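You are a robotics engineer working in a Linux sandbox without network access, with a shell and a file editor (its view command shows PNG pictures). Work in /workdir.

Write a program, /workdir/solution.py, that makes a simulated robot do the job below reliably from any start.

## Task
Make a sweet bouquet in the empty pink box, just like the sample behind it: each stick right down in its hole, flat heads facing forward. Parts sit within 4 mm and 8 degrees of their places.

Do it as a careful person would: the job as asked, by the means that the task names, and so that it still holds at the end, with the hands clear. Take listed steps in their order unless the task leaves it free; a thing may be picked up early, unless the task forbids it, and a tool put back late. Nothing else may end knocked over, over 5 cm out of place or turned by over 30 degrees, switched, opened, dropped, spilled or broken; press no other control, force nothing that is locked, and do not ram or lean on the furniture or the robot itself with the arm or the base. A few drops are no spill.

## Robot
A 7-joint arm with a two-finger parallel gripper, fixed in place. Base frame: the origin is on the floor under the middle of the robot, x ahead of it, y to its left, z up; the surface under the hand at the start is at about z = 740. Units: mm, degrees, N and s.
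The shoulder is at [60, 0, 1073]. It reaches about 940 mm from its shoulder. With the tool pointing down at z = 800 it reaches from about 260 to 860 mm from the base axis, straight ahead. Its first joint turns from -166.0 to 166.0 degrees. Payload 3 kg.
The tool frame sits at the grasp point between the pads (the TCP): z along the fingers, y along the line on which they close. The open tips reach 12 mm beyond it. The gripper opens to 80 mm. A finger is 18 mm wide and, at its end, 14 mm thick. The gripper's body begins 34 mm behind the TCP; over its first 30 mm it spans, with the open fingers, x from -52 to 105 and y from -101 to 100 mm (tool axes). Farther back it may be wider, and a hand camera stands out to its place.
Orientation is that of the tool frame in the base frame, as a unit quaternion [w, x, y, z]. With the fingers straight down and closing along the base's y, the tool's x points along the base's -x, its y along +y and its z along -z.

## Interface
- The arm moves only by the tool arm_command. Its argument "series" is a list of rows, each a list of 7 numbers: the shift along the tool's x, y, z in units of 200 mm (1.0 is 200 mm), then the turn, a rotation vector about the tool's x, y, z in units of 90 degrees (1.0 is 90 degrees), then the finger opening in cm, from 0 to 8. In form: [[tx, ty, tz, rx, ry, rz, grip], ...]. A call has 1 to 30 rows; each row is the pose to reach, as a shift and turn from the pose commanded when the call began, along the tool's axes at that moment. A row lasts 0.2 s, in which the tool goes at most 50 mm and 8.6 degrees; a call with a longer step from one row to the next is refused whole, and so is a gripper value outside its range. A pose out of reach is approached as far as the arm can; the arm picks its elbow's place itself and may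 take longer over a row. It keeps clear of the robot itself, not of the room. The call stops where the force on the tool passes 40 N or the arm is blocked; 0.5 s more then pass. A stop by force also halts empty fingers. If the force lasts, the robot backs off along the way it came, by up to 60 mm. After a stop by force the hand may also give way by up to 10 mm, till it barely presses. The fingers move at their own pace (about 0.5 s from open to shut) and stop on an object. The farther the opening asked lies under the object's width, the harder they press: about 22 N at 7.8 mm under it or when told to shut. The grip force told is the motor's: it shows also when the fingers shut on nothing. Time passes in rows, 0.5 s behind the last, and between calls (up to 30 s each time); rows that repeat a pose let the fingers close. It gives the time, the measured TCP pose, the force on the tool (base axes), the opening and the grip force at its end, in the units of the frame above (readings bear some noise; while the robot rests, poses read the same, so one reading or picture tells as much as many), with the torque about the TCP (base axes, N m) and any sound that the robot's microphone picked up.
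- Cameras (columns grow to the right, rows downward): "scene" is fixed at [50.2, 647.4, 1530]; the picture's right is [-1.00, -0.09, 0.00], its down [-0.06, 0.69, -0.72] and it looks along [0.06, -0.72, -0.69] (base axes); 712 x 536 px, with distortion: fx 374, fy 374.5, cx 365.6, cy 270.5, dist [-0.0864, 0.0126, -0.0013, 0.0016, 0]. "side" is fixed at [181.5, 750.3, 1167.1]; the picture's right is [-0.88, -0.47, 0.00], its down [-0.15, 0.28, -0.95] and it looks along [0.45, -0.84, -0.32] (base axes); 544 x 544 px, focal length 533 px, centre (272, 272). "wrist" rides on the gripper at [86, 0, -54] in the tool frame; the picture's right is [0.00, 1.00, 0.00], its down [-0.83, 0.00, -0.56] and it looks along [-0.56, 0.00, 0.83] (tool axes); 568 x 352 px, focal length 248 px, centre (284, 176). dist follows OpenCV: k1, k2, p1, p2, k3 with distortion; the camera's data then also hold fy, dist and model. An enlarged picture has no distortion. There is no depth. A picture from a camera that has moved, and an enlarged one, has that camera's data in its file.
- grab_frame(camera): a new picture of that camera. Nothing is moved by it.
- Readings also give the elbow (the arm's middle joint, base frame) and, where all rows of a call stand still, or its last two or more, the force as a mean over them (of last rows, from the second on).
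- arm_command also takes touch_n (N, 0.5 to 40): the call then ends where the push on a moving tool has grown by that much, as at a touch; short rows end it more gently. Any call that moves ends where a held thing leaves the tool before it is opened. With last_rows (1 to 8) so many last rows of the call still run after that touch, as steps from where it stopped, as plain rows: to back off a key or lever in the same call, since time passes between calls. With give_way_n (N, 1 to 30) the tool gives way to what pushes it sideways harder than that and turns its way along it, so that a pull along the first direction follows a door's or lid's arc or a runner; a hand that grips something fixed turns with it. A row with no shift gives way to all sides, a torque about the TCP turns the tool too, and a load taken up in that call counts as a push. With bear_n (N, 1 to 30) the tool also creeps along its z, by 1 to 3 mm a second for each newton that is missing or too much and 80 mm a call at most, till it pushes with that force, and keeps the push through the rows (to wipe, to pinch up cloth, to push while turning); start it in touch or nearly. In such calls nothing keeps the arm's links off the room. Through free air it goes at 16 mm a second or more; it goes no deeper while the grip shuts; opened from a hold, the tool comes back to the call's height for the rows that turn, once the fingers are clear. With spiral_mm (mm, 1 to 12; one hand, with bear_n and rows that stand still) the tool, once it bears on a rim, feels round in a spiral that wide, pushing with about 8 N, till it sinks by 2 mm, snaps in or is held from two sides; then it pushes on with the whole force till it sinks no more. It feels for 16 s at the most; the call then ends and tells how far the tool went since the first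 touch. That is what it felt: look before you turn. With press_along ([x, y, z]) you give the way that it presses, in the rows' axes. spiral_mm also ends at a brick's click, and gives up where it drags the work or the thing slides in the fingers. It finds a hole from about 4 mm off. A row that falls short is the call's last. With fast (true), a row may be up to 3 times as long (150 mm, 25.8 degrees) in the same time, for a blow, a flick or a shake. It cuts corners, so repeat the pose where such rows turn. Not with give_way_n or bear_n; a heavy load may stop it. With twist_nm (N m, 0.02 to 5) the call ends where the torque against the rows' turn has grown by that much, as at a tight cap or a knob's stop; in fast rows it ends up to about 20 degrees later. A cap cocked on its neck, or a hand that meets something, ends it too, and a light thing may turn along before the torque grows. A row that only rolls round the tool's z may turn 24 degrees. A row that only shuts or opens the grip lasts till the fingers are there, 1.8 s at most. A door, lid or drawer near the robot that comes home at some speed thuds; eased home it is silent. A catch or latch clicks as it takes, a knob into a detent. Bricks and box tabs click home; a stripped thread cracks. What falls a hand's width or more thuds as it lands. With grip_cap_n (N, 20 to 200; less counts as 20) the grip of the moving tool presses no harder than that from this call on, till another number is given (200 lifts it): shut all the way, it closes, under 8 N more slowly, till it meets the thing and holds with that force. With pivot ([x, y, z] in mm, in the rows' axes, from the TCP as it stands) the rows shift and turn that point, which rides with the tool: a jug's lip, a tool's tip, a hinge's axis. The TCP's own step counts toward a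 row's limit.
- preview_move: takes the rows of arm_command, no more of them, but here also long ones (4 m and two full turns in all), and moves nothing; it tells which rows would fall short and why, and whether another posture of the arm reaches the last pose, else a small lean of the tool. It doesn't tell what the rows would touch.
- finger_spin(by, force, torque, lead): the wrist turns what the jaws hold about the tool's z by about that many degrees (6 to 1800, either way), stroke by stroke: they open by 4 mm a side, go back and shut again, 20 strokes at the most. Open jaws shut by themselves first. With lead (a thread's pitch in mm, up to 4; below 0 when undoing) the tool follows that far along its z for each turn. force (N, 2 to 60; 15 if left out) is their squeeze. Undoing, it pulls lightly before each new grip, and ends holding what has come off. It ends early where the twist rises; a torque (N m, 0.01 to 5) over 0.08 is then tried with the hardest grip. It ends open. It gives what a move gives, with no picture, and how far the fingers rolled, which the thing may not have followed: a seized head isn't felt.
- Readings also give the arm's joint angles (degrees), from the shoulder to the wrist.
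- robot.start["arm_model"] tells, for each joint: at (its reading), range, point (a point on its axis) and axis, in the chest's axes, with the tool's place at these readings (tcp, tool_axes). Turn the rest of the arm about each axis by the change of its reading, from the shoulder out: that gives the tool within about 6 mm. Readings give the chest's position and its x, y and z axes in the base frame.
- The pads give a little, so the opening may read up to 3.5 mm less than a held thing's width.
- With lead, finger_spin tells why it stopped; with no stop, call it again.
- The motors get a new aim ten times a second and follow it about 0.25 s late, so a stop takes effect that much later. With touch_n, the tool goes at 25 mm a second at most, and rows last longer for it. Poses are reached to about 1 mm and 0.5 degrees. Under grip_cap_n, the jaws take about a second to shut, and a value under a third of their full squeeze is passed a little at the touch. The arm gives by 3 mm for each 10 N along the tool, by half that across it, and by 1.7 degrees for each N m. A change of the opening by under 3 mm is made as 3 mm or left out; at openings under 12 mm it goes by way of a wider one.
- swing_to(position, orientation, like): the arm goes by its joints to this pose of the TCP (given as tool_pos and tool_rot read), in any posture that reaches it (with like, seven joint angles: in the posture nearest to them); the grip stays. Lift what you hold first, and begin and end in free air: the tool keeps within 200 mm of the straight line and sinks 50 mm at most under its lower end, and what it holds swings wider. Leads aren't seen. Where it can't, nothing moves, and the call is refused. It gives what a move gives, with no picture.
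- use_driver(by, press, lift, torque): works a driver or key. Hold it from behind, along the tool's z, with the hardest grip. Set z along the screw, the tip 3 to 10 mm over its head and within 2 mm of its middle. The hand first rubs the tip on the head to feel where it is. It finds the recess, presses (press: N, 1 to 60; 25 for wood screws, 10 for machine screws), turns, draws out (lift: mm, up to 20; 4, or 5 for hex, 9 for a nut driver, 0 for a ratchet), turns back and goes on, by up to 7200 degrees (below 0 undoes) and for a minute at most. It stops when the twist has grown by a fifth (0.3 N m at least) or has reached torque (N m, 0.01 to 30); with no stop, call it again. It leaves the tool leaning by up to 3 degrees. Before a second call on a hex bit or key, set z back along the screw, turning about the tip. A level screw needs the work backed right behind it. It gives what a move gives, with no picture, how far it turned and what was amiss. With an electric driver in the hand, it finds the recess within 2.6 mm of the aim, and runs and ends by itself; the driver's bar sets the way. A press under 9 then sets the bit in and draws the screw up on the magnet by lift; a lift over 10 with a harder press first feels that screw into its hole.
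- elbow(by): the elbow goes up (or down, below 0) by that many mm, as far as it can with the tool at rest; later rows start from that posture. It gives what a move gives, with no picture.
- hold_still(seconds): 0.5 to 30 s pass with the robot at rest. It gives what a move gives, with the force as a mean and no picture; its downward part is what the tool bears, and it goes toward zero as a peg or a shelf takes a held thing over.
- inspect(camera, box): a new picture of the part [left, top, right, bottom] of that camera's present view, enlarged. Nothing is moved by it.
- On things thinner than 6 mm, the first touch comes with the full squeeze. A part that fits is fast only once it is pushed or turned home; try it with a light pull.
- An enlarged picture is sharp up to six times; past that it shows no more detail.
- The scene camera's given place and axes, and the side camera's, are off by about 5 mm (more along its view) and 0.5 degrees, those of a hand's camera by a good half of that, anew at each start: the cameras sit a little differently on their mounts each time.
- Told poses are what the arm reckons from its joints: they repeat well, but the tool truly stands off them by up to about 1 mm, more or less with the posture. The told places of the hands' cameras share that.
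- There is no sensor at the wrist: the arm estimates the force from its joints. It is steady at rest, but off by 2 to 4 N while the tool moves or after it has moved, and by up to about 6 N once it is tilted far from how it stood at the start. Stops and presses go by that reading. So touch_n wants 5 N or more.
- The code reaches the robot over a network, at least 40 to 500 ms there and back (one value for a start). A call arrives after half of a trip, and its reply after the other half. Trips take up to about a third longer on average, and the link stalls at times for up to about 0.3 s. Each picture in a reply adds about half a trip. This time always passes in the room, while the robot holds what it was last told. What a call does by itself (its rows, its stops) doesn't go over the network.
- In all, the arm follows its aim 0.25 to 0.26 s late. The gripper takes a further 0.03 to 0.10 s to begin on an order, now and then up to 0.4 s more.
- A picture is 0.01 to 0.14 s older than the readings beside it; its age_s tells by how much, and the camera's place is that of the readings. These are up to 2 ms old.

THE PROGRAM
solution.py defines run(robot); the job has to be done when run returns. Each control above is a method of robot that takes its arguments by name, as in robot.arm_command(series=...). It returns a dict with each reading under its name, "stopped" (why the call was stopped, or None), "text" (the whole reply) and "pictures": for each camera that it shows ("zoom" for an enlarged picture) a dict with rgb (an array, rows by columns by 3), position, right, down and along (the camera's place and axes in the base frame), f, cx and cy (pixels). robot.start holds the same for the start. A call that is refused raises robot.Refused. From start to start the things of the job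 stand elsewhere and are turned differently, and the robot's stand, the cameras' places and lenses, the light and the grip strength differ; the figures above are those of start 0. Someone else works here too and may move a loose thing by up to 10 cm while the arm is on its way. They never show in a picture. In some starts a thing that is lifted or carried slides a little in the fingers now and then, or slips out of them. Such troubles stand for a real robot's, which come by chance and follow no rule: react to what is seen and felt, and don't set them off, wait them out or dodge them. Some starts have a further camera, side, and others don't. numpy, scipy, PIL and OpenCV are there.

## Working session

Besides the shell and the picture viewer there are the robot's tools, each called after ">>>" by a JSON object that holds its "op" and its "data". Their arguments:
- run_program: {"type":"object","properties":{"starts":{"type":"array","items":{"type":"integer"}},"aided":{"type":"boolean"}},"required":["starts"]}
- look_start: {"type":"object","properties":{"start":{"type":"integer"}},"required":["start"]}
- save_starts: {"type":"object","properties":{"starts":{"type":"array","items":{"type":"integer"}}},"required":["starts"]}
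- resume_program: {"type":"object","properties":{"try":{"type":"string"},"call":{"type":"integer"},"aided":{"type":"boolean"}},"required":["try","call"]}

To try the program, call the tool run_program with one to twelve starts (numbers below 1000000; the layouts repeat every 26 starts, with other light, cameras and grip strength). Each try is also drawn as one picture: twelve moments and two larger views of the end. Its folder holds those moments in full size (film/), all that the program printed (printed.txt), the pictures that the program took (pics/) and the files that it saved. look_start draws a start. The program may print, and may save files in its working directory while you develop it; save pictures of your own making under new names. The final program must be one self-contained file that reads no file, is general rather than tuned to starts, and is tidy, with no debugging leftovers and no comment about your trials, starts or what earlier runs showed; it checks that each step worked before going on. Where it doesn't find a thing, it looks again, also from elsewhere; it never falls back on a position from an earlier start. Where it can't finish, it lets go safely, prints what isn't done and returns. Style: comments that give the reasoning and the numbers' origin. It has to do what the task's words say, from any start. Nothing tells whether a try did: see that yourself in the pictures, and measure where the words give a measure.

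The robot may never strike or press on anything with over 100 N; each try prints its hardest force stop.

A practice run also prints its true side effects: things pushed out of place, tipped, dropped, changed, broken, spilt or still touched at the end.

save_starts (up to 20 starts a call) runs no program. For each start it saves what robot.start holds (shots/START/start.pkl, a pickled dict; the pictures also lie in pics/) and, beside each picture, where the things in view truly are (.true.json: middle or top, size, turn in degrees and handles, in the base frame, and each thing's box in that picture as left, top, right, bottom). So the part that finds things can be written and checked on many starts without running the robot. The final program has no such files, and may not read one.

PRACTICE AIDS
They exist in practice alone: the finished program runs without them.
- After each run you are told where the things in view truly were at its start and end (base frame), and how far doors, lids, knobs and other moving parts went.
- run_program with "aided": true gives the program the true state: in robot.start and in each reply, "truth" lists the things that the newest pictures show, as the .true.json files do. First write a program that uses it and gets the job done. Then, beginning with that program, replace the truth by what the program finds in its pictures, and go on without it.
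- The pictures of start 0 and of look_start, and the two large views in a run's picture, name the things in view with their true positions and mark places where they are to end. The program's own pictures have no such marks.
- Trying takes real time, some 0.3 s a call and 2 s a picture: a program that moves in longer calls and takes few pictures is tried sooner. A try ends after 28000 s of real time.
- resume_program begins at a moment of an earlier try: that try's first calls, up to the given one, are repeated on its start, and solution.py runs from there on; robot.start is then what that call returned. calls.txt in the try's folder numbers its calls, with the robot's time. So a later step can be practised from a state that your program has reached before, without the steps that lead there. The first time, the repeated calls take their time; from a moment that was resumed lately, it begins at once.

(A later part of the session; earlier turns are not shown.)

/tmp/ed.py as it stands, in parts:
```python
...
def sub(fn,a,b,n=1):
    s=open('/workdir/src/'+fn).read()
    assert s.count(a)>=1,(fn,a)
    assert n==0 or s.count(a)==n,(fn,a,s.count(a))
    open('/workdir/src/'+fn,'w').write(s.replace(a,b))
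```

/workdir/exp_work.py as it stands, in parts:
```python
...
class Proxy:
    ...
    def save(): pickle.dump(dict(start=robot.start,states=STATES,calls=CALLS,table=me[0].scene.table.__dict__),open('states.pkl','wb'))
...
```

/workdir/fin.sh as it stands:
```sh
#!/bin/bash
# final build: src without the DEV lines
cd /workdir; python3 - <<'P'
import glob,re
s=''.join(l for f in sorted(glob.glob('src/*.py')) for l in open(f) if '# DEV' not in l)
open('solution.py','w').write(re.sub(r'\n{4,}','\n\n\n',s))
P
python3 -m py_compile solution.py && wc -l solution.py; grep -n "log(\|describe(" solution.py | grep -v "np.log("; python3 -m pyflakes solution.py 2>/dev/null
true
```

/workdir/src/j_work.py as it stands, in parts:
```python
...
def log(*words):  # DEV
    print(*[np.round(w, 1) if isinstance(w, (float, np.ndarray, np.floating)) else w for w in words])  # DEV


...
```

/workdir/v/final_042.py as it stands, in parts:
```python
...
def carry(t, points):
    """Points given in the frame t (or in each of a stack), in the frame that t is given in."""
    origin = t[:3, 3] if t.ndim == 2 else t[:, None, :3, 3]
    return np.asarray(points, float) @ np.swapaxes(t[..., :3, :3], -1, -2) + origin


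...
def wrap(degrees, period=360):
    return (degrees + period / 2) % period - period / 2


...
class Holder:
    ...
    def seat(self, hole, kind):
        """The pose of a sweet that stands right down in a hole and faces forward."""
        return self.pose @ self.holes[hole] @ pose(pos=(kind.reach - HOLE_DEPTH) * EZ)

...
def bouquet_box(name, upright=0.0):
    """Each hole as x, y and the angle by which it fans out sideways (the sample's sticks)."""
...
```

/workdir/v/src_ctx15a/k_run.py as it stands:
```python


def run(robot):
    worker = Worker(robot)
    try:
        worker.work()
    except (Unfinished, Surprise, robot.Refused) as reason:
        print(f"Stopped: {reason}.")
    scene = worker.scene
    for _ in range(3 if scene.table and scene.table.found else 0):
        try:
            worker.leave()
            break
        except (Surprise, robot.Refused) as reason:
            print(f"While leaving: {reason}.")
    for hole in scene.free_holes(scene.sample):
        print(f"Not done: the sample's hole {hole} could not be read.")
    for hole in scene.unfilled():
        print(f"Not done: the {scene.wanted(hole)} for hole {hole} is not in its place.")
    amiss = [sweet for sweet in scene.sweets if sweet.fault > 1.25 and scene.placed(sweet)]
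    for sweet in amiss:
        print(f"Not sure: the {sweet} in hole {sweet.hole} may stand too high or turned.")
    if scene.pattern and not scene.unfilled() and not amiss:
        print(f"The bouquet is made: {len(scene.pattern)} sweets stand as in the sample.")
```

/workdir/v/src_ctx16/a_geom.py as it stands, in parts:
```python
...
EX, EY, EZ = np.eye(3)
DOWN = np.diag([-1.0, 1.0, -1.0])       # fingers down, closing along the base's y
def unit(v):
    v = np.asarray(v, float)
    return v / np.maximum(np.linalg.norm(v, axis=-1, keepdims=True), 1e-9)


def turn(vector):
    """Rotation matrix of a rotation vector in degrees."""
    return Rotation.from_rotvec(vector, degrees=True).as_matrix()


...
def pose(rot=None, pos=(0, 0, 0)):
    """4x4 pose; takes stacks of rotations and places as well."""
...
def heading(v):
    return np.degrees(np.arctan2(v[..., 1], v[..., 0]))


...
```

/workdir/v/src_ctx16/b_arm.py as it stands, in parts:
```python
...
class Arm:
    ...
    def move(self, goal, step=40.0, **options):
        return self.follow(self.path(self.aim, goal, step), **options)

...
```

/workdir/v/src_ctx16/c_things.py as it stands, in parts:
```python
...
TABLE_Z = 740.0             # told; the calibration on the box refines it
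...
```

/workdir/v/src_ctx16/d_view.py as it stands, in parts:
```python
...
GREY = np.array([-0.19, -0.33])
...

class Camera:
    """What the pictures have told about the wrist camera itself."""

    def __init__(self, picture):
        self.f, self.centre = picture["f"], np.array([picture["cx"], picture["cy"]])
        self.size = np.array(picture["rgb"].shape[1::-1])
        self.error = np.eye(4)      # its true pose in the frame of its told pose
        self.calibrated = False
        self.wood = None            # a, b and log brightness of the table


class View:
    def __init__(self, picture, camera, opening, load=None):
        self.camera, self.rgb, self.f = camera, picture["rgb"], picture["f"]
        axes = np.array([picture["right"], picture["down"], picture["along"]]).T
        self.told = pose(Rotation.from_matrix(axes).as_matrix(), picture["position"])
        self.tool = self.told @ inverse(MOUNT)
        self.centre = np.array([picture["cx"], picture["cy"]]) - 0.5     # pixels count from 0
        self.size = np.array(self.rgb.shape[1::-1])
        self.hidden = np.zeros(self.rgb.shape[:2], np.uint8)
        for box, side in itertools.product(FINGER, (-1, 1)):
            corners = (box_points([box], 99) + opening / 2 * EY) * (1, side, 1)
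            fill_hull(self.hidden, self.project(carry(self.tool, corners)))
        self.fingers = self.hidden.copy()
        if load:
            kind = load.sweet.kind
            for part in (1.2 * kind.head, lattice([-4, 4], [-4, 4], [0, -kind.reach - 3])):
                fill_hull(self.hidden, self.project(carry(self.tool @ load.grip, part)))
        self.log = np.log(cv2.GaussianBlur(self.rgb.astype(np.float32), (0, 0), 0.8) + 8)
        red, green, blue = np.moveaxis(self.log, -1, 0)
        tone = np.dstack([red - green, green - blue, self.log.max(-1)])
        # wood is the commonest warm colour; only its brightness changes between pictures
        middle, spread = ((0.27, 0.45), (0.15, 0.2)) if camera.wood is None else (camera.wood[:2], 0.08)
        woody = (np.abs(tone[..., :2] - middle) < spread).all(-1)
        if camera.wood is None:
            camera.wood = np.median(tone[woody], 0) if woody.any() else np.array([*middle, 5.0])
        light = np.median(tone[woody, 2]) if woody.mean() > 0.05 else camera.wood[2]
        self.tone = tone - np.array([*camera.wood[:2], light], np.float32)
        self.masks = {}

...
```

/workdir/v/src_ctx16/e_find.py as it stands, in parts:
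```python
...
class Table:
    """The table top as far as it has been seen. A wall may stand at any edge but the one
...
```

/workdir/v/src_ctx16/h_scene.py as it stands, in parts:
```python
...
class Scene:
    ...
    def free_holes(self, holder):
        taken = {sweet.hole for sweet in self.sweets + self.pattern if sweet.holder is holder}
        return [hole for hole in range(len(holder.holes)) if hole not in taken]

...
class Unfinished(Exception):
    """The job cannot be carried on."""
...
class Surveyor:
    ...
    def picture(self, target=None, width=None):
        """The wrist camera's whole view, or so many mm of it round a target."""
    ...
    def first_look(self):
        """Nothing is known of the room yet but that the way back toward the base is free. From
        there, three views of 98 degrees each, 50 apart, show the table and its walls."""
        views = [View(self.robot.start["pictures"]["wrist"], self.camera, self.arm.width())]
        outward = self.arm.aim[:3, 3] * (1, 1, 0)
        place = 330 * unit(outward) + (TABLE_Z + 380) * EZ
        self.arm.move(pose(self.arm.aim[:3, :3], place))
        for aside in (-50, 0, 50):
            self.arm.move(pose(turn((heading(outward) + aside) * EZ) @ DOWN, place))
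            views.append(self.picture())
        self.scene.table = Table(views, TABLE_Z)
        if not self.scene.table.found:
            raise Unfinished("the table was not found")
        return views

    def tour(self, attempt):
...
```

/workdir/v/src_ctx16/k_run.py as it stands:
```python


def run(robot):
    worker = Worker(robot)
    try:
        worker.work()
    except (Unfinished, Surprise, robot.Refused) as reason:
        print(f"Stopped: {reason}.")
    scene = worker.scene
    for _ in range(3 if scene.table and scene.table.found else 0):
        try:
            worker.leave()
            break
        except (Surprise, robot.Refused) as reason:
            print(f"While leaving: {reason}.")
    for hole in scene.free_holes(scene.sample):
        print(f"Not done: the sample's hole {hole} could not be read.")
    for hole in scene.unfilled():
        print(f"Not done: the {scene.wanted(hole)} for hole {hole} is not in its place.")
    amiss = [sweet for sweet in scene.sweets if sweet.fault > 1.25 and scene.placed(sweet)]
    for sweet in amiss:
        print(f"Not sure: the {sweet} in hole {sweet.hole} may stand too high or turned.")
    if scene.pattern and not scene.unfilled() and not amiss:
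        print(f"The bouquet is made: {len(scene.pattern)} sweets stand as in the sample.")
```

>>> {"op": "save_starts", "data": {"starts": [5160,5161,5162,5163,5164,5165,5166,5167,5168,5169,5170,5171,5172,5173,5174,5175,5176,5177,5178,5179]}}

```text
shots/5160: start.pkl, pics/000_scene.true.json, pics/000_wrist.true.json, pics/000_side.true.json
shots/5161: start.pkl, pics/000_scene.true.json, pics/000_wrist.true.json, pics/000_side.true.json
shots/5162: start.pkl, pics/000_scene.true.json, pics/000_wrist.true.json, pics/000_side.true.json
shots/5163: start.pkl, pics/000_scene.true.json, pics/000_wrist.true.json, pics/000_side.true.json
shots/5164: start.pkl, pics/000_scene.true.json, pics/000_wrist.true.json, pics/000_side.true.json
shots/5165: start.pkl, pics/000_scene.true.json, pics/000_wrist.true.json, pics/000_side.true.json
shots/5166: start.pkl, pics/000_scene.true.json, pics/000_wrist.true.json, pics/000_side.true.json
shots/5167: start.pkl, pics/000_scene.true.json, pics/000_wrist.true.json, pics/000_side.true.json
shots/5168: start.pkl, pics/000_scene.true.json, pics/000_wrist.true.json, pics/000_side.true.json
shots/5169: start.pkl, pics/000_scene.true.json, pics/000_wrist.true.json, pics/000_side.true.json
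shots/5170: start.pkl, pics/000_scene.true.json, pics/000_wrist.true.json, pics/000_side.true.json
shots/5171: start.pkl, pics/000_scene.true.json, pics/000_wrist.true.json, pics/000_side.true.json
shots/5172: start.pkl, pics/000_scene.true.json, pics/000_wrist.true.json, pics/000_side.true.json
shots/5173: start.pkl, pics/000_scene.true.json, pics/000_wrist.true.json, pics/000_side.true.json
shots/5174: start.pkl, pics/000_scene.true.json, pics/000_wrist.true.json, pics/000_side.true.json
shots/5175: start.pkl, pics/000_scene.true.json, pics/000_wrist.true.json, pics/000_side.true.json
shots/5176: start.pkl, pics/000_scene.true.json, pics/000_wrist.true.json, pics/000_side.true.json
shots/5177: start.pkl, pics/000_scene.true.json, pics/000_wrist.true.json, pics/000_side.true.json
shots/5178: start.pkl, pics/000_scene.true.json, pics/000_wrist.true.json, pics/000_side.true.json
shots/5179: start.pkl, pics/000_scene.true.json, pics/000_wrist.true.json, pics/000_side.true.json
```

>>> {"op": "save_starts", "data": {"starts": [5180,5181,5182,5183,5184,5185,5186,5187,5188,5189,5190,5191,5192,5193,5194,5195,5196,5197,5198,5199]}}

```text
shots/5180: start.pkl, pics/000_scene.true.json, pics/000_wrist.true.json, pics/000_side.true.json
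shots/5181: start.pkl, pics/000_scene.true.json, pics/000_wrist.true.json, pics/000_side.true.json
shots/5182: start.pkl, pics/000_scene.true.json, pics/000_wrist.true.json, pics/000_side.true.json
shots/5183: start.pkl, pics/000_scene.true.json, pics/000_wrist.true.json, pics/000_side.true.json
shots/5184: start.pkl, pics/000_scene.true.json, pics/000_wrist.true.json, pics/000_side.true.json
shots/5185: start.pkl, pics/000_scene.true.json, pics/000_wrist.true.json, pics/000_side.true.json
shots/5186: start.pkl, pics/000_scene.true.json, pics/000_wrist.true.json, pics/000_side.true.json
shots/5187: start.pkl, pics/000_scene.true.json, pics/000_wrist.true.json, pics/000_side.true.json
shots/5188: start.pkl, pics/000_scene.true.json, pics/000_wrist.true.json, pics/000_side.true.json
shots/5189: start.pkl, pics/000_scene.true.json, pics/000_wrist.true.json, pics/000_side.true.json
shots/5190: start.pkl, pics/000_scene.true.json, pics/000_wrist.true.json, pics/000_side.true.json
shots/5191: start.pkl, pics/000_scene.true.json, pics/000_wrist.true.json, pics/000_side.true.json
shots/5192: start.pkl, pics/000_scene.true.json, pics/000_wrist.true.json, pics/000_side.true.json
shots/5193: start.pkl, pics/000_scene.true.json, pics/000_wrist.true.json, pics/000_side.true.json
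shots/5194: start.pkl, pics/000_scene.true.json, pics/000_wrist.true.json, pics/000_side.true.json
shots/5195: start.pkl, pics/000_scene.true.json, pics/000_wrist.true.json, pics/000_side.true.json
shots/5196: start.pkl, pics/000_scene.true.json, pics/000_wrist.true.json, pics/000_side.true.json
shots/5197: start.pkl, pics/000_scene.true.json, pics/000_wrist.true.json, pics/000_side.true.json
shots/5198: start.pkl, pics/000_scene.true.json, pics/000_wrist.true.json, pics/000_side.true.json
shots/5199: start.pkl, pics/000_scene.true.json, pics/000_wrist.true.json, pics/000_side.true.json
```

```bash
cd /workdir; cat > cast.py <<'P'
import glob,re,numpy as np,cv2,sys,json
from PIL import Image
seen={}
for f in glob.glob('runs/*/pics/000_wrist.png')+glob.glob('shots/*/pics/000_wrist.png'):
    n=int(re.search(r'(?:start|shots/)(\d+)',f)[1])
    seen.setdefault(n,[]).append(f)
R=[]
for n in sorted(seen):
    f=sorted(seen[n])[0]
    rgb=np.array(Image.open(f).convert('RGB')); H,W=rgb.shape[:2]
    L=np.log(cv2.GaussianBlur(rgb.astype(np.float32),(0,0),0.8)+8); r,g,b=np.moveaxis(L,-1,0)
    t=np.dstack([r-g,g-b,L.max(-1)])
    fing=np.median(np.r_[t[315:340,75:105].reshape(-1,3),t[315:340,465:495].reshape(-1,3)],0)
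    m=fing+(0.23,0.37,0)
    for _ in range(3):
        w2=(np.abs(t[...,:2]-m[:2])<(0.15,0.2)).all(-1); m=np.median(t[w2],0)
    G=rgb[...,1].astype(np.float32); e=cv2.erode(np.uint8(w2),np.ones((7,7),np.uint8))>0
    noise=1.48*np.median(np.abs(G-cv2.GaussianBlur(G,(0,0),1.5))[e])
    cn=1.48*np.median(np.abs(t[...,1]-cv2.GaussianBlur(t[...,1],(0,0),3))[e])
    g1=np.hypot(cv2.Sobel(G,-1,1,0,ksize=1),cv2.Sobel(G,-1,0,1,ksize=1)); G2=cv2.GaussianBlur(G,(0,0),2); g2=np.hypot(cv2.Sobel(G2,-1,1,0,ksize=1),cv2.Sobel(G2,-1,0,1,ksize=1))
    sharp=np.percentile(g1,99.5)/np.percentile(g2,99.5)
    j=json.load(open(f[:-4]+'.json')); 
    R.append([n,*m,w2.mean(),*(m-fing),(rgb.max(-1)>250).mean(),noise,cn*100,sharp,j.get('f',0),f.startswith('runs')])
R=np.array(R); np.set_printoptions(precision=2,suppress=True,linewidth=200)
np.save('v/cast.npy',R)
names='n a b light share da db dl clip noise cnoise sharp f run'.split()
print(len(R))
for c in range(1,13):
    o=np.argsort(R[:,c]); print(names[c].ljust(7),'med %.2f'%np.median(R[:,c]),'|',' '.join('%d:%.2f'%(R[i,0],R[i,c]) for i in o[:6]),'...',' '.join('%d:%.2f'%(R[i,0],R[i,c]) for i in o[-6:]))
P
python3 cast.py
```

```text
310
a       med 0.26 | 225:-0.03 5089:0.11 176:0.13 184:0.14 5011:0.14 160:0.16 ... 5029:0.32 33:0.32 5101:0.33 5009:0.33 34:0.36 5115:0.37
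b       med 0.42 | 218:0.25 225:0.28 176:0.32 224:0.33 5011:0.34 184:0.34 ... 149:0.49 5024:0.49 26:0.49 5115:0.51 5101:0.52 306:0.52
light   med 5.12 | 5008:4.83 193:4.86 5044:4.87 302:4.88 209:4.88 5066:4.89 ... 292:5.33 5101:5.33 5010:5.34 5138:5.36 5105:5.36 2:5.44
share   med 0.52 | 159:0.27 5155:0.29 5042:0.29 5116:0.30 5177:0.30 5142:0.30 ... 5044:0.70 5084:0.70 2:0.70 5135:0.71 5040:0.71 5186:0.73
da      med 0.23 | 5001:0.20 5086:0.21 5170:0.21 5015:0.21 5099:0.21 5173:0.21 ... 209:0.25 5121:0.25 5129:0.25 5009:0.25 5116:0.25 159:0.25
db      med 0.37 | 5180:0.34 5136:0.34 5097:0.34 302:0.35 210:0.35 4:0.35 ... 5172:0.39 5106:0.39 5199:0.40 5137:0.40 5020:0.40 5049:0.40
dl      med 0.07 | 218:-0.35 5154:-0.24 176:-0.24 5076:-0.19 5038:-0.18 5157:-0.17 ... 308:0.29 5191:0.29 5104:0.30 139:0.30 5119:0.33 5160:0.37
clip    med 0.00 | 1:0.00 5:0.00 6:0.00 8:0.00 12:0.00 15:0.00 ... 5180:0.04 5194:0.05 292:0.06 5010:0.06 5138:0.07 2:0.08
noise   med 1.43 | 5015:0.87 300:0.88 5062:0.89 193:0.92 175:0.92 5164:0.92 ... 5068:2.45 157:2.48 5018:2.49 5168:2.52 159:2.52 5067:2.52
cnoise  med 1.04 | 304:0.72 5003:0.73 175:0.73 5124:0.76 5062:0.76 8:0.76 ... 217:1.48 5050:1.48 17:1.50 5067:1.52 5018:1.52 5101:1.54
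sharp   med 2.81 | 5116:1.90 21:1.93 8:1.99 5118:2.00 5137:2.00 5184:2.01 ... 5044:4.06 225:4.12 292:4.15 5126:4.16 5068:4.30 5067:4.30
f       med 248.00 | 0:248.00 1:248.00 2:248.00 3:248.00 4:248.00 5:248.00 ... 5194:248.00 5195:248.00 5196:248.00 5197:248.00 5198:248.00 5199:248.00
```

```bash
cd /workdir && grep -n "GREY" src/*.py && python3 - <<'P'
from ed import sub
sub('d_view.py','''        # wood is the commonest warm colour; only its brightness changes between pictures
        middle, spread = ((0.27, 0.45), (0.15, 0.2)) if camera.wood is None else (camera.wood[:2], 0.08)
        woody = (np.abs(tone[..., :2] - middle) < spread).all(-1)
        if camera.wood is None:
            camera.wood = np.median(tone[woody], 0) if woody.any() else np.array([*middle, 5.0])
        light =''','''        if camera.wood is None:
            camera.wood = wood_tone(tone, self.fingers)
        woody = (np.abs(tone[..., :2] - camera.wood[:2]) < 0.08).all(-1)     # only its brightness changes between pictures
        light =''')
sub('d_view.py','''class Camera:
''','''def wood_tone(tone, fingers):
    """The grey fingers show the cast of light and camera, and so about where the wood lies. It is
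    by far the commonest colour near there, so a few medians home in on it."""
    wood = np.median(tone[fingers > 0], 0) - (*GREY, 0)
    for _ in range(3):
        near = (np.abs(tone[..., :2] - wood[:2]) < (0.15, 0.2)).all(-1)
        wood = np.median(tone[near], 0) if near.any() else wood
    return wood


class Camera:
''')
P
./fin.sh; cat > cast2.py <<'P'
import glob,re,numpy as np,json,importlib.util
from PIL import Image
def load(p):
    sp=importlib.util.spec_from_file_location('S',p);S=importlib.util.module_from_spec(sp);sp.loader.exec_module(S);return S
A,B=load('v/final_067.py'),load('solution.py')
seen={}
for f in glob.glob('runs/*/pics/000_wrist.png')+glob.glob('shots/*/pics/000_wrist.png'):
    seen.setdefault(int(re.search(r'(?:start|shots/)(\d+)',f)[1]),[]).append(f)
R=[]
for n in sorted(seen):
    f=sorted(seen[n])[0]; p=json.load(open(f[:-4]+'.json')); p['rgb']=np.array(Image.open(f).convert('RGB'))
    a,b=A.Camera(p),B.Camera(p); A.View(p,a,80); v=B.View(p,b,80)
    R.append([n,*(b.wood-a.wood),*np.median(v.tone[v.fingers>0],0)])
R=np.array(R)
for c in range(1,7):
    o=np.argsort(R[:,c]); print('med %.3f'%np.median(R[:,c]),'|',' '.join('%d:%.3f'%(R[i,0],R[i,c]) for i in o[:6]),'...',' '.join('%d:%.3f'%(R[i,0],R[i,c]) for i in o[-6:]))
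P
python3 cast2.py
```

```text
src/d_view.py:20:GREY = np.array([-0.19, -0.33])
src/d_view.py:138:                found &= b < GREY[1] - 0.2 * (a - GREY[0])
2843 solution.py
493:# Colours are told by two log ratios, a = log(red / green) and b = log(green / blue), taken
med 0.000 | 225:-0.251 5089:-0.023 176:-0.009 218:-0.007 184:-0.004 5011:-0.001 ... 5108:0.002 27:0.002 23:0.002 20:0.002 34:0.002 5055:0.003
med -0.001 | 225:-0.194 5089:-0.036 176:-0.027 218:-0.024 184:-0.015 27:-0.009 ... 149:0.001 5002:0.001 26:0.001 5050:0.001 306:0.002 5165:0.002
med -0.002 | 27:-0.033 23:-0.022 5161:-0.021 5074:-0.021 209:-0.016 5097:-0.015 ... 5050:0.004 184:0.014 218:0.023 176:0.034 225:0.047 5089:0.179
med -0.211 | 23:-0.229 209:-0.229 224:-0.228 221:-0.228 176:-0.227 5044:-0.227 ... 5086:-0.194 5131:-0.194 5084:-0.193 5040:-0.193 164:-0.192 19:-0.188
med -0.354 | 5049:-0.380 5101:-0.378 5147:-0.377 5199:-0.377 5145:-0.375 5173:-0.374 ... 5177:-0.337 5180:-0.334 5097:-0.333 5082:-0.333 5098:-0.332 5136:-0.331
med -0.181 | 5160:-0.351 5119:-0.350 5104:-0.342 164:-0.339 5124:-0.333 5139:-0.332 ... 295:0.007 5157:0.011 5154:0.013 218:0.065 225:0.072 176:0.075
```

```bash
cd /workdir && python3 - <<'P'
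from ed import sub
sub('h_scene.py','''        there, three views of 98 degrees each, 50 apart, show the table and its walls."""''','''        there, three views of 98 degrees each, 50 apart, show the table and its walls. If they
        do not, it looks again from higher up, and learns the wood's colour anew."""''')
sub('h_scene.py','''        place = 330 * unit(outward) + (TABLE_Z + 380) * EZ
        self.arm.move(pose(self.arm.aim[:3, :3], place))
        for aside in (-50, 0, 50):
            self.arm.move(pose(turn((heading(outward) + aside) * EZ) @ DOWN, place))
            views.append(self.picture())
        self.scene.table = Table(views, TABLE_Z)
        if not self.scene.table.found:
            raise Unfinished("the table was not found")
        return views
''','''        for height, asides in ((380, (-50, 0, 50)), (450, (0, 40, -40))):
            place = 330 * unit(outward) + (TABLE_Z + height) * EZ
            self.arm.move(pose(self.arm.aim[:3, :3], place))
            for aside in asides:
                self.arm.move(pose(turn((heading(outward) + aside) * EZ) @ DOWN, place))
                views.append(self.picture())
            self.scene.table = Table(views, TABLE_Z)
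            if self.scene.table.found:
                return views
            self.camera.wood, views = None, []
        raise Unfinished("the table was not found")
''')
sub('k_run.py','''    for hole in scene.free_holes(scene.sample):
        print(f"Not done: the sample's hole {hole} could not be read.")
''','''    if scene.free_holes(scene.sample):
        print(f"Not done: the sample's holes {scene.free_holes(scene.sample)} could not be read.")
''')
P
grep -n "def free_holes" -A6 src/h_scene.py; ./mk.sh
cat >> v/ends.txt <<'E'
220|663 -101 -86|b 644 -62 793|b 652 -181 792|s 677 -76 815 94|w 616 -105 783 94|s 674 -32 813 -86|t 713 -147 839 -86|r 716 -190 833 94|t 707 -50 839 -86|b 648 -103 794|b 641 -24 792|b 650 -143 793|s 683 -168 813 -87|s 681 -125 815 94|r 703 -6 833 94|t 709 -102 840 -86
221|633 -122 -113|b 635 -78 793|b 588 -188 792|s 659 -106 815 67|w 589 -103 783 67|s 675 -66 813 67|t 697 -96 839 -113|r 640 -225 833 66|t 676 -144 840 67|b 619 -116 794|b 651 -43 792|b 603 -152 793|s 622 -191 813 67|s 638 -150 815 -113|r 714 -56 833 67|t 658 -185 839 67
222|606 -21 -86|b 593 -63 793|b 595 -101 792|s 624 -45 815 -86|w 559 -25 783 94|s 627 -88 813 -86|t 650 30 839 -86|r 659 -111 833 -86|t 653 -22 840 93|b 591 -23 794|b 585 56 792|b 588 18 793|s 619 48 813 -87|s 621 4 815 94|r 648 74 833 -87|t 656 -67 839 93
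223|433 459 -173|b 471 481 793|b 353 466 792|s 411 441 815 -173|w 427 506 783 -173|s 368 435 813 -173|t 436 412 840 -173|r 347 401 833 -173|t 488 419 839 -173|b 430 474 794|b 510 484 792|b 391 471 793|s 503 452 813 7|s 459 447 815 -173|r 531 423 833 -173|t 391 407 839 7
224|554 -103 149|b 597 -110 793|b 495 -47 792|s 566 -129 815 149|w 579 -61 783 -31|s 604 -152 813 149|t 488 -118 839 149|r 451 -94 833 -31|t 526 -142 840 149|b 561 -89 794|b 630 -130 792|b 528 -68 793|s 488 -81 813 -31|s 525 -104 815 148|r 608 -191 833 -31|t 571 -168 839 -31
E
python3 chk.py 220 221 222 223 224
```

```text
24:    def free_holes(self, holder):
25-        taken = {sweet.hole for sweet in self.sweets + self.pattern if sweet.holder is holder}
26-        return [hole for hole in range(len(holder.holes)) if hole not in taken]
27-
28-    def wanted(self, hole):
29-        """The sample's sweet in a hole."""
30-        return next((sweet for sweet in self.pattern if sweet.hole == hole), None)
2989 solution.py
220 15 parts; worst mm 4.4 (hole 12), next 3.1; height -1.8..0.5; worst turn 1 CHECK
221 15 parts; worst mm 3.6 (hole 12), next 3.3; height -1.8..0.5; worst turn 1 OK
222 15 parts; worst mm 4.3 (hole 12), next 3.1; height -1.8..0.5; worst turn 1 CHECK
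223 15 parts; worst mm 3.5 (hole 11), next 2.8; height -1.8..0.5; worst turn 0 OK
224 15 parts; worst mm 4.0 (hole 12), next 3.0; height -1.8..0.5; worst turn 1 CHECK
```

```bash
cd /workdir && python3 -c "
import json;d=json.load(open('shots/12/pics/000_wrist.true.json'));print(str(d)[:700])"; wc -l v/ends.txt; cat exp_work.py | head -80; ls runs/066_start308
```

```text
{'time_s': 0.0, 'things': [{'name': 'bouquet box', 'centre': [663.0, -102.0, 762.0], 'size': [210.0, 132.0, 45.0], 'yaw': -86.0, 'tilt': 0, 'foot_top_z': [740.0, 785.0], 'box': [321, 175, 434, 240]}, {'name': 'ball lollipop', 'centre': [548.0, 205.0, 785.0], 'size': [27.0, 27.0, 78.0], 'yaw': -93.0, 'tilt': 0, 'foot_top_z': [746.0, 824.0], 'box': [547, 166, 568, 186]}, {'name': 'ball lollipop', 'centre': [540.0, 57.0, 785.0], 'size': [27.0, 27.0, 78.0], 'yaw': -93.0, 'tilt': 1, 'foot_top_z': [746.0, 824.0], 'box': [470, 162, 494, 182]}, {'name': 'swirl lollipop', 'centre': [608.0, 201.0, 806.0], 'size': [40.0, 12.0, 120.0], 'yaw': -93.0, 'tilt': 1, 'foot_top_z': [746.0, 866.0], 'box': [528, 
15 v/ends.txt

import pickle,time,traceback,sys,os,glob
def describe(m):
    if isinstance(m,Drag): return f"{m.sweet} DRAG {np.round(m.by[:2])} lean {angle_between(m.tool[:3,2],-EZ):.0f} cost {m.cost:.1f}"
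    t0=m.sweet.pose@m.hold; t1=m.spot.pose@m.hold
    c=np.abs(m.hold[:3,1]); fam='stick' if m.width<5 else 'ball' if m.sweet.kind is BALL else 'face' if c[1]>.9 else 'long' if c[2]>.9 else 'edge'
    src='loose' if not m.sweet.holder else m.sweet.holder.name+str(m.sweet.hole)
    return f"{m.sweet} {src}->{m.spot.holder.name if m.spot.holder else 'table'} {m.spot.hole} {fam} tilt {angle_between(m.hold[:3,2],-EZ):.0f} lean {angle_between(t0[:3,2],-EZ):.0f},{angle_between(t1[:3,2],-EZ):.0f} cost {m.cost:.1f}"
PICS=[]; STATES=[]; CALLS=[]
def state(S):
    sc=S.scene; hs=[h for h in sc.holders() if h.name!='plinth']
    def H(h): return None if h is None or h not in hs else hs.index(h)
    def sw(s): return (s.kind.name,s.colour,s.pose,H(s.holder),s.hole,s.quality)
    L=S.arm.load
    return dict(error=S.camera.error,wood=S.camera.wood,z=sc.table.z,holders=[(h.name,h.pose) for h in hs],sweets=[sw(s) for s in sc.sweets+sc.pattern],
        flags=[(s.fault,s.seen_close) for s in sc.sweets+sc.pattern],aim=S.arm.aim,opening=S.arm.opening,reading={k:v for k,v in S.arm.reading.items() if k!='pictures'},
        load=L and (sw(L.sweet),L.grip,L.taken,L.width,L.unsure),failed=list(S.planner.failed),detours=dict(S.planner.detours),rightings=dict(S.planner.rightings),
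        calls=getattr(S.robot,'calls',0),pics=len(PICS))
def restore(S,W,table):
    sc=S.scene; t=Table.__new__(Table); t.__dict__.update(table); t.z=W['z']; sc.table=t; H=[]
    for n,p in W['holders']:
        if n=='plinth': continue
        h={'box':sc.box,'sample':sc.sample}.get(n) or stand(); h.pose=p; H.append(h)
        if n=='stand': sc.stands.append(h)
    K={k.name:k for k in KINDS}
    def sw(k,c,p,h,hole,q):
        s=Sweet(K[k],c,p,None if h is None else H[h],hole); s.quality=q; return s
    for e,f in zip(W['sweets'],W.get('flags') or [(False,True)]*99):
        s=sw(*e); s.fault,s.seen_close=f; (sc.pattern if s.holder is sc.sample else sc.sweets).append(s)
    S.surveyed=True; S.camera.error,S.camera.wood,S.camera.calibrated=W['error'],W['wood'],True
    if 'opening' in W:
        S.arm.aim,S.arm.opening,S.arm.reading=W['aim'],W['opening'],W['reading']
        if W['load']: L=S.arm.load=Load(sw(*W['load'][0]),W['load'][1],W['load'][3]); L.taken,L.unsure=W['load'][2],W['load'][4]
        S.planner.failed,S.planner.detours,S.planner.rightings=W['failed'],Counter(W['detours']),Counter(W['rightings'])
class Proxy:
    def __init__(self,robot): self._r,self.calls,self.start,self.Refused=robot,0,robot.start,robot.Refused
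    def __getattr__(self,name):
        f=getattr(self._r,name)
        def call(**k):
            self.calls+=1; r=f(**k); CALLS.append((name,k,{a:b for a,b in r.items() if a not in ('pictures','text')})); return r
        return call
LAST={}
def true_things(robot):
    T=robot.grab_frame(camera='scene').get('truth')
    if isinstance(T,dict): T=T.get('things',T)
    return T or []
def watch(robot):
    if 'truth' not in robot.start: return
    T=true_things(robot); old=LAST.get('T'); LAST['T']=T
    for t in T if old else []:
        d=min([np.linalg.norm(np.subtract(t['centre'],o['centre'])) for o in old if o['name']==t['name']],default=999)
        if d>4: print('      TRUE moved',t['name'],t['centre'],'yaw',t['yaw'],'tilt',t['tilt'],round(d))
def verdict(robot,sc):
    if 'truth' not in robot.start or sc.box.pose is None: return ''
    T=true_things(robot); b=[t for t in T if 'box' in t['name']][0]; box=bouquet_box('b'); box.pose=pose(sc.box.pose[:3,:3],(*b['centre'][:2],785)); out=[]; worst=[0,0,0]
    for s in sc.pattern:
        seat=box.seat(s.hole,s.kind); c=carry(seat,(s.kind.half[2]-s.kind.reach)/2*EZ)
        t=min([t for t in T if t['name'].startswith(s.kind.name)],key=lambda t:np.linalg.norm(t['centre']-c),default=None)
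        if t is None: out.append(f'{s.hole}:unseen'); continue
        e=(t['centre']-c)@box.pose[:3,:3]; dt=t['tilt']-angle_between(seat[:3,2],EZ); dy=0 if s.kind is BALL else wrap(t['yaw']-b['yaw'],180)
        print('   TRUE',s.hole,s,e.round(1),'tilt',round(dt,1),'yaw',dy); worst=np.maximum(worst,[np.linalg.norm(e),abs(dt),abs(dy)])
        if np.linalg.norm(e)>4 or abs(dy)>6: out.append(f'{s.hole}:{np.linalg.norm(e):.1f}/{dy:.0f}')
    return f'TRUE worst {np.round(worst,1)} {out}'
SHAKE=False
def shake(S,k,rng=np.random.default_rng()):
    sc=S.scene
    if S.arm.load: return
    if k in (0,8,18): h=sc.box
    elif k in (3,12): h=sc.stands[k%2]
    elif k==5:
        for s in sc.sweets:
            if not s.holder:
                for _ in range(50):
                    p=shifted(s.pose,rng.uniform(40,100)*turn(rng.uniform(0,360)*EZ)@EX)
                    if sc.obstacles([s]).sweet_room(s.kind,shifted(p,5*EZ)[None])[0]>3 and sc.table.inside(p[:3,3])>60: print('SHAKE',s,(p-s.pose)[:2,3].round()); s.pose=p; break
        return
    else: return
    for _ in range(300):
        p=h.pose@pose(turn(rng.uniform(-15,15)*EZ),rng.uniform(15,100)*turn(rng.uniform(0,360)*EZ)@EX); rim=carry(p,h.outline()[0])-20*EZ
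        if min(o.distance(rim).min() for o in sc.holders() if o is not h)>10 and sc.table.distance(rim).min()>10 and all(np.linalg.norm(rim[:,None,:2]-s.body()[:,:2],axis=-1).min()>5 for s in sc.sweets if not s.holder):
calls.txt
film
film.png
log.txt
pics
pics.pkl
printed.txt
solution.py
states.pkl
```

```bash
cd /workdir && cat > chk.py <<'P'
"""chk.py : checks v/ends.txt (start | box x y yaw | kind x y z yaw ...), the true end places copied from the replies.
The box's pose is rounded (0.5 mm, 0.5 deg); 'refined' moves it, within that rounding, to where the 12 mirror-paired parts put it."""
import sys,numpy as np,importlib.util
from scipy.optimize import least_squares
sp=importlib.util.spec_from_file_location('S','/workdir/v/final_042.py');S=importlib.util.module_from_spec(sp);sp.loader.exec_module(S)
K=dict(b=S.BALL,s=S.SWIRL,w=S.BOW,t=S.TOFFEE,r=S.STAR); want='w'+'b'*5+'s'*4+'rtttr'
for l in open('/workdir/v/ends.txt'):
    p=[x.split() for x in l.split('|')]
    if len(sys.argv)>1 and p[0][0] not in sys.argv[1:]: continue
    bx,by,yaw=map(float,p[1]); T=[(x[0],np.array(list(map(float,x[1:4]))),float(x[4]) if len(x)>4 else 0) for x in p[2:]]
    def errs(d):
        box=S.bouquet_box('b'); box.pose=S.pose(S.turn((yaw+d[2])*S.EZ),(bx+d[0],by+d[1],785)); E=[];Y=[];used=set()
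        for h,k in enumerate(want):
            kind=K[k]; c=S.carry(box.seat(h,kind),(kind.half[2]-kind.reach)/2*S.EZ)
            i=min((i for i,t in enumerate(T) if t[0]==k),key=lambda i:np.linalg.norm(T[i][1]-c)); used.add(i)
            E.append((T[i][1]-c)@box.pose[:3,:3]); Y.append(0 if k=='b' else abs(S.wrap(T[i][2]-yaw,180)))
        return np.array(E),Y,used
    E,Y,used=errs((0,0,0)); N=np.linalg.norm(E,axis=1)
    pairs=[(1,5),(2,4),(6,9),(7,8),(10,14),(11,13)]
    def f(d):
        e=errs(d)[0]; return np.concatenate([e[a,:2]+e[b,:2] for a,b in pairs]+[[e[a,1]-e[b,1]] for a,b in pairs])
    d=least_squares(f,(0,0,0),bounds=(-.5,.5)).x; E2=errs(d)[0]; N2=np.linalg.norm(E2,axis=1)
    print(p[0][0],len(used),'parts; worst %.1f (hole %d) refined %.1f (hole %d) h12 %s, next %.1f; z %.1f..%.1f; turn %.0f'%(N.max(),N.argmax(),N2.max(),N2.argmax(),E2[12].round(1),sorted(N2)[-2],E[:,2].min(),E[:,2].max(),max(Y)),'OK' if N2.max()<=4 and max(Y)<=8 and len(used)==15 else 'CHECK')
P
python3 chk.py
```

```text
208 15 parts; worst 3.4 (hole 12) refined 3.4 (hole 12) h12 [3.3 0.8 0. ], next 2.8; z -1.8..0.5; turn 1 OK
209 15 parts; worst 3.8 (hole 12) refined 3.7 (hole 12) h12 [3.7 0.4 0. ], next 2.6; z -1.8..0.5; turn 0 OK
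210 15 parts; worst 2.7 (hole 11) refined 2.8 (hole 11) h12 [2.1 0.3 0. ], next 2.7; z -1.8..0.5; turn 1 OK
211 15 parts; worst 3.7 (hole 7) refined 3.6 (hole 12) h12 [ 3.6 -0.3  0. ], next 3.1; z -1.8..0.5; turn 1 OK
212 15 parts; worst 3.2 (hole 11) refined 3.0 (hole 12) h12 [2.9 0.7 0. ], next 2.6; z -1.8..0.5; turn 1 OK
213 15 parts; worst 3.7 (hole 12) refined 3.5 (hole 12) h12 [3.5 0.4 0. ], next 2.7; z -1.8..0.5; turn 0 OK
214 15 parts; worst 3.9 (hole 12) refined 3.5 (hole 12) h12 [ 3.5 -0.1  0. ], next 3.0; z -1.8..0.5; turn 1 OK
215 15 parts; worst 3.4 (hole 7) refined 3.5 (hole 7) h12 [ 2.6 -0.2  0. ], next 2.6; z -1.8..0.5; turn 1 OK
216 15 parts; worst 3.1 (hole 12) refined 3.2 (hole 12) h12 [ 3.1 -0.9  0. ], next 2.8; z -1.8..0.5; turn 0 OK
217 15 parts; worst 3.3 (hole 12) refined 3.6 (hole 12) h12 [3.5 0.2 0. ], next 2.8; z -1.8..0.5; turn 1 OK
220 15 parts; worst 4.4 (hole 12) refined 3.9 (hole 12) h12 [ 3.8 -0.9  0. ], next 2.7; z -1.8..0.5; turn 1 OK
221 15 parts; worst 3.6 (hole 12) refined 3.6 (hole 12) h12 [3.5 0.8 0. ], next 2.8; z -1.8..0.5; turn 1 OK
222 15 parts; worst 4.3 (hole 12) refined 3.5 (hole 12) h12 [ 3.5 -0.6  0. ], next 2.7; z -1.8..0.5; turn 1 OK
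223 15 parts; worst 3.5 (hole 11) refined 3.1 (hole 12) h12 [3.1 0.4 0. ], next 3.1; z -1.8..0.5; turn 0 OK
224 15 parts; worst 4.0 (hole 12) refined 3.6 (hole 12) h12 [3.4 1.2 0. ], next 2.5; z -1.8..0.5; turn 1 OK
```

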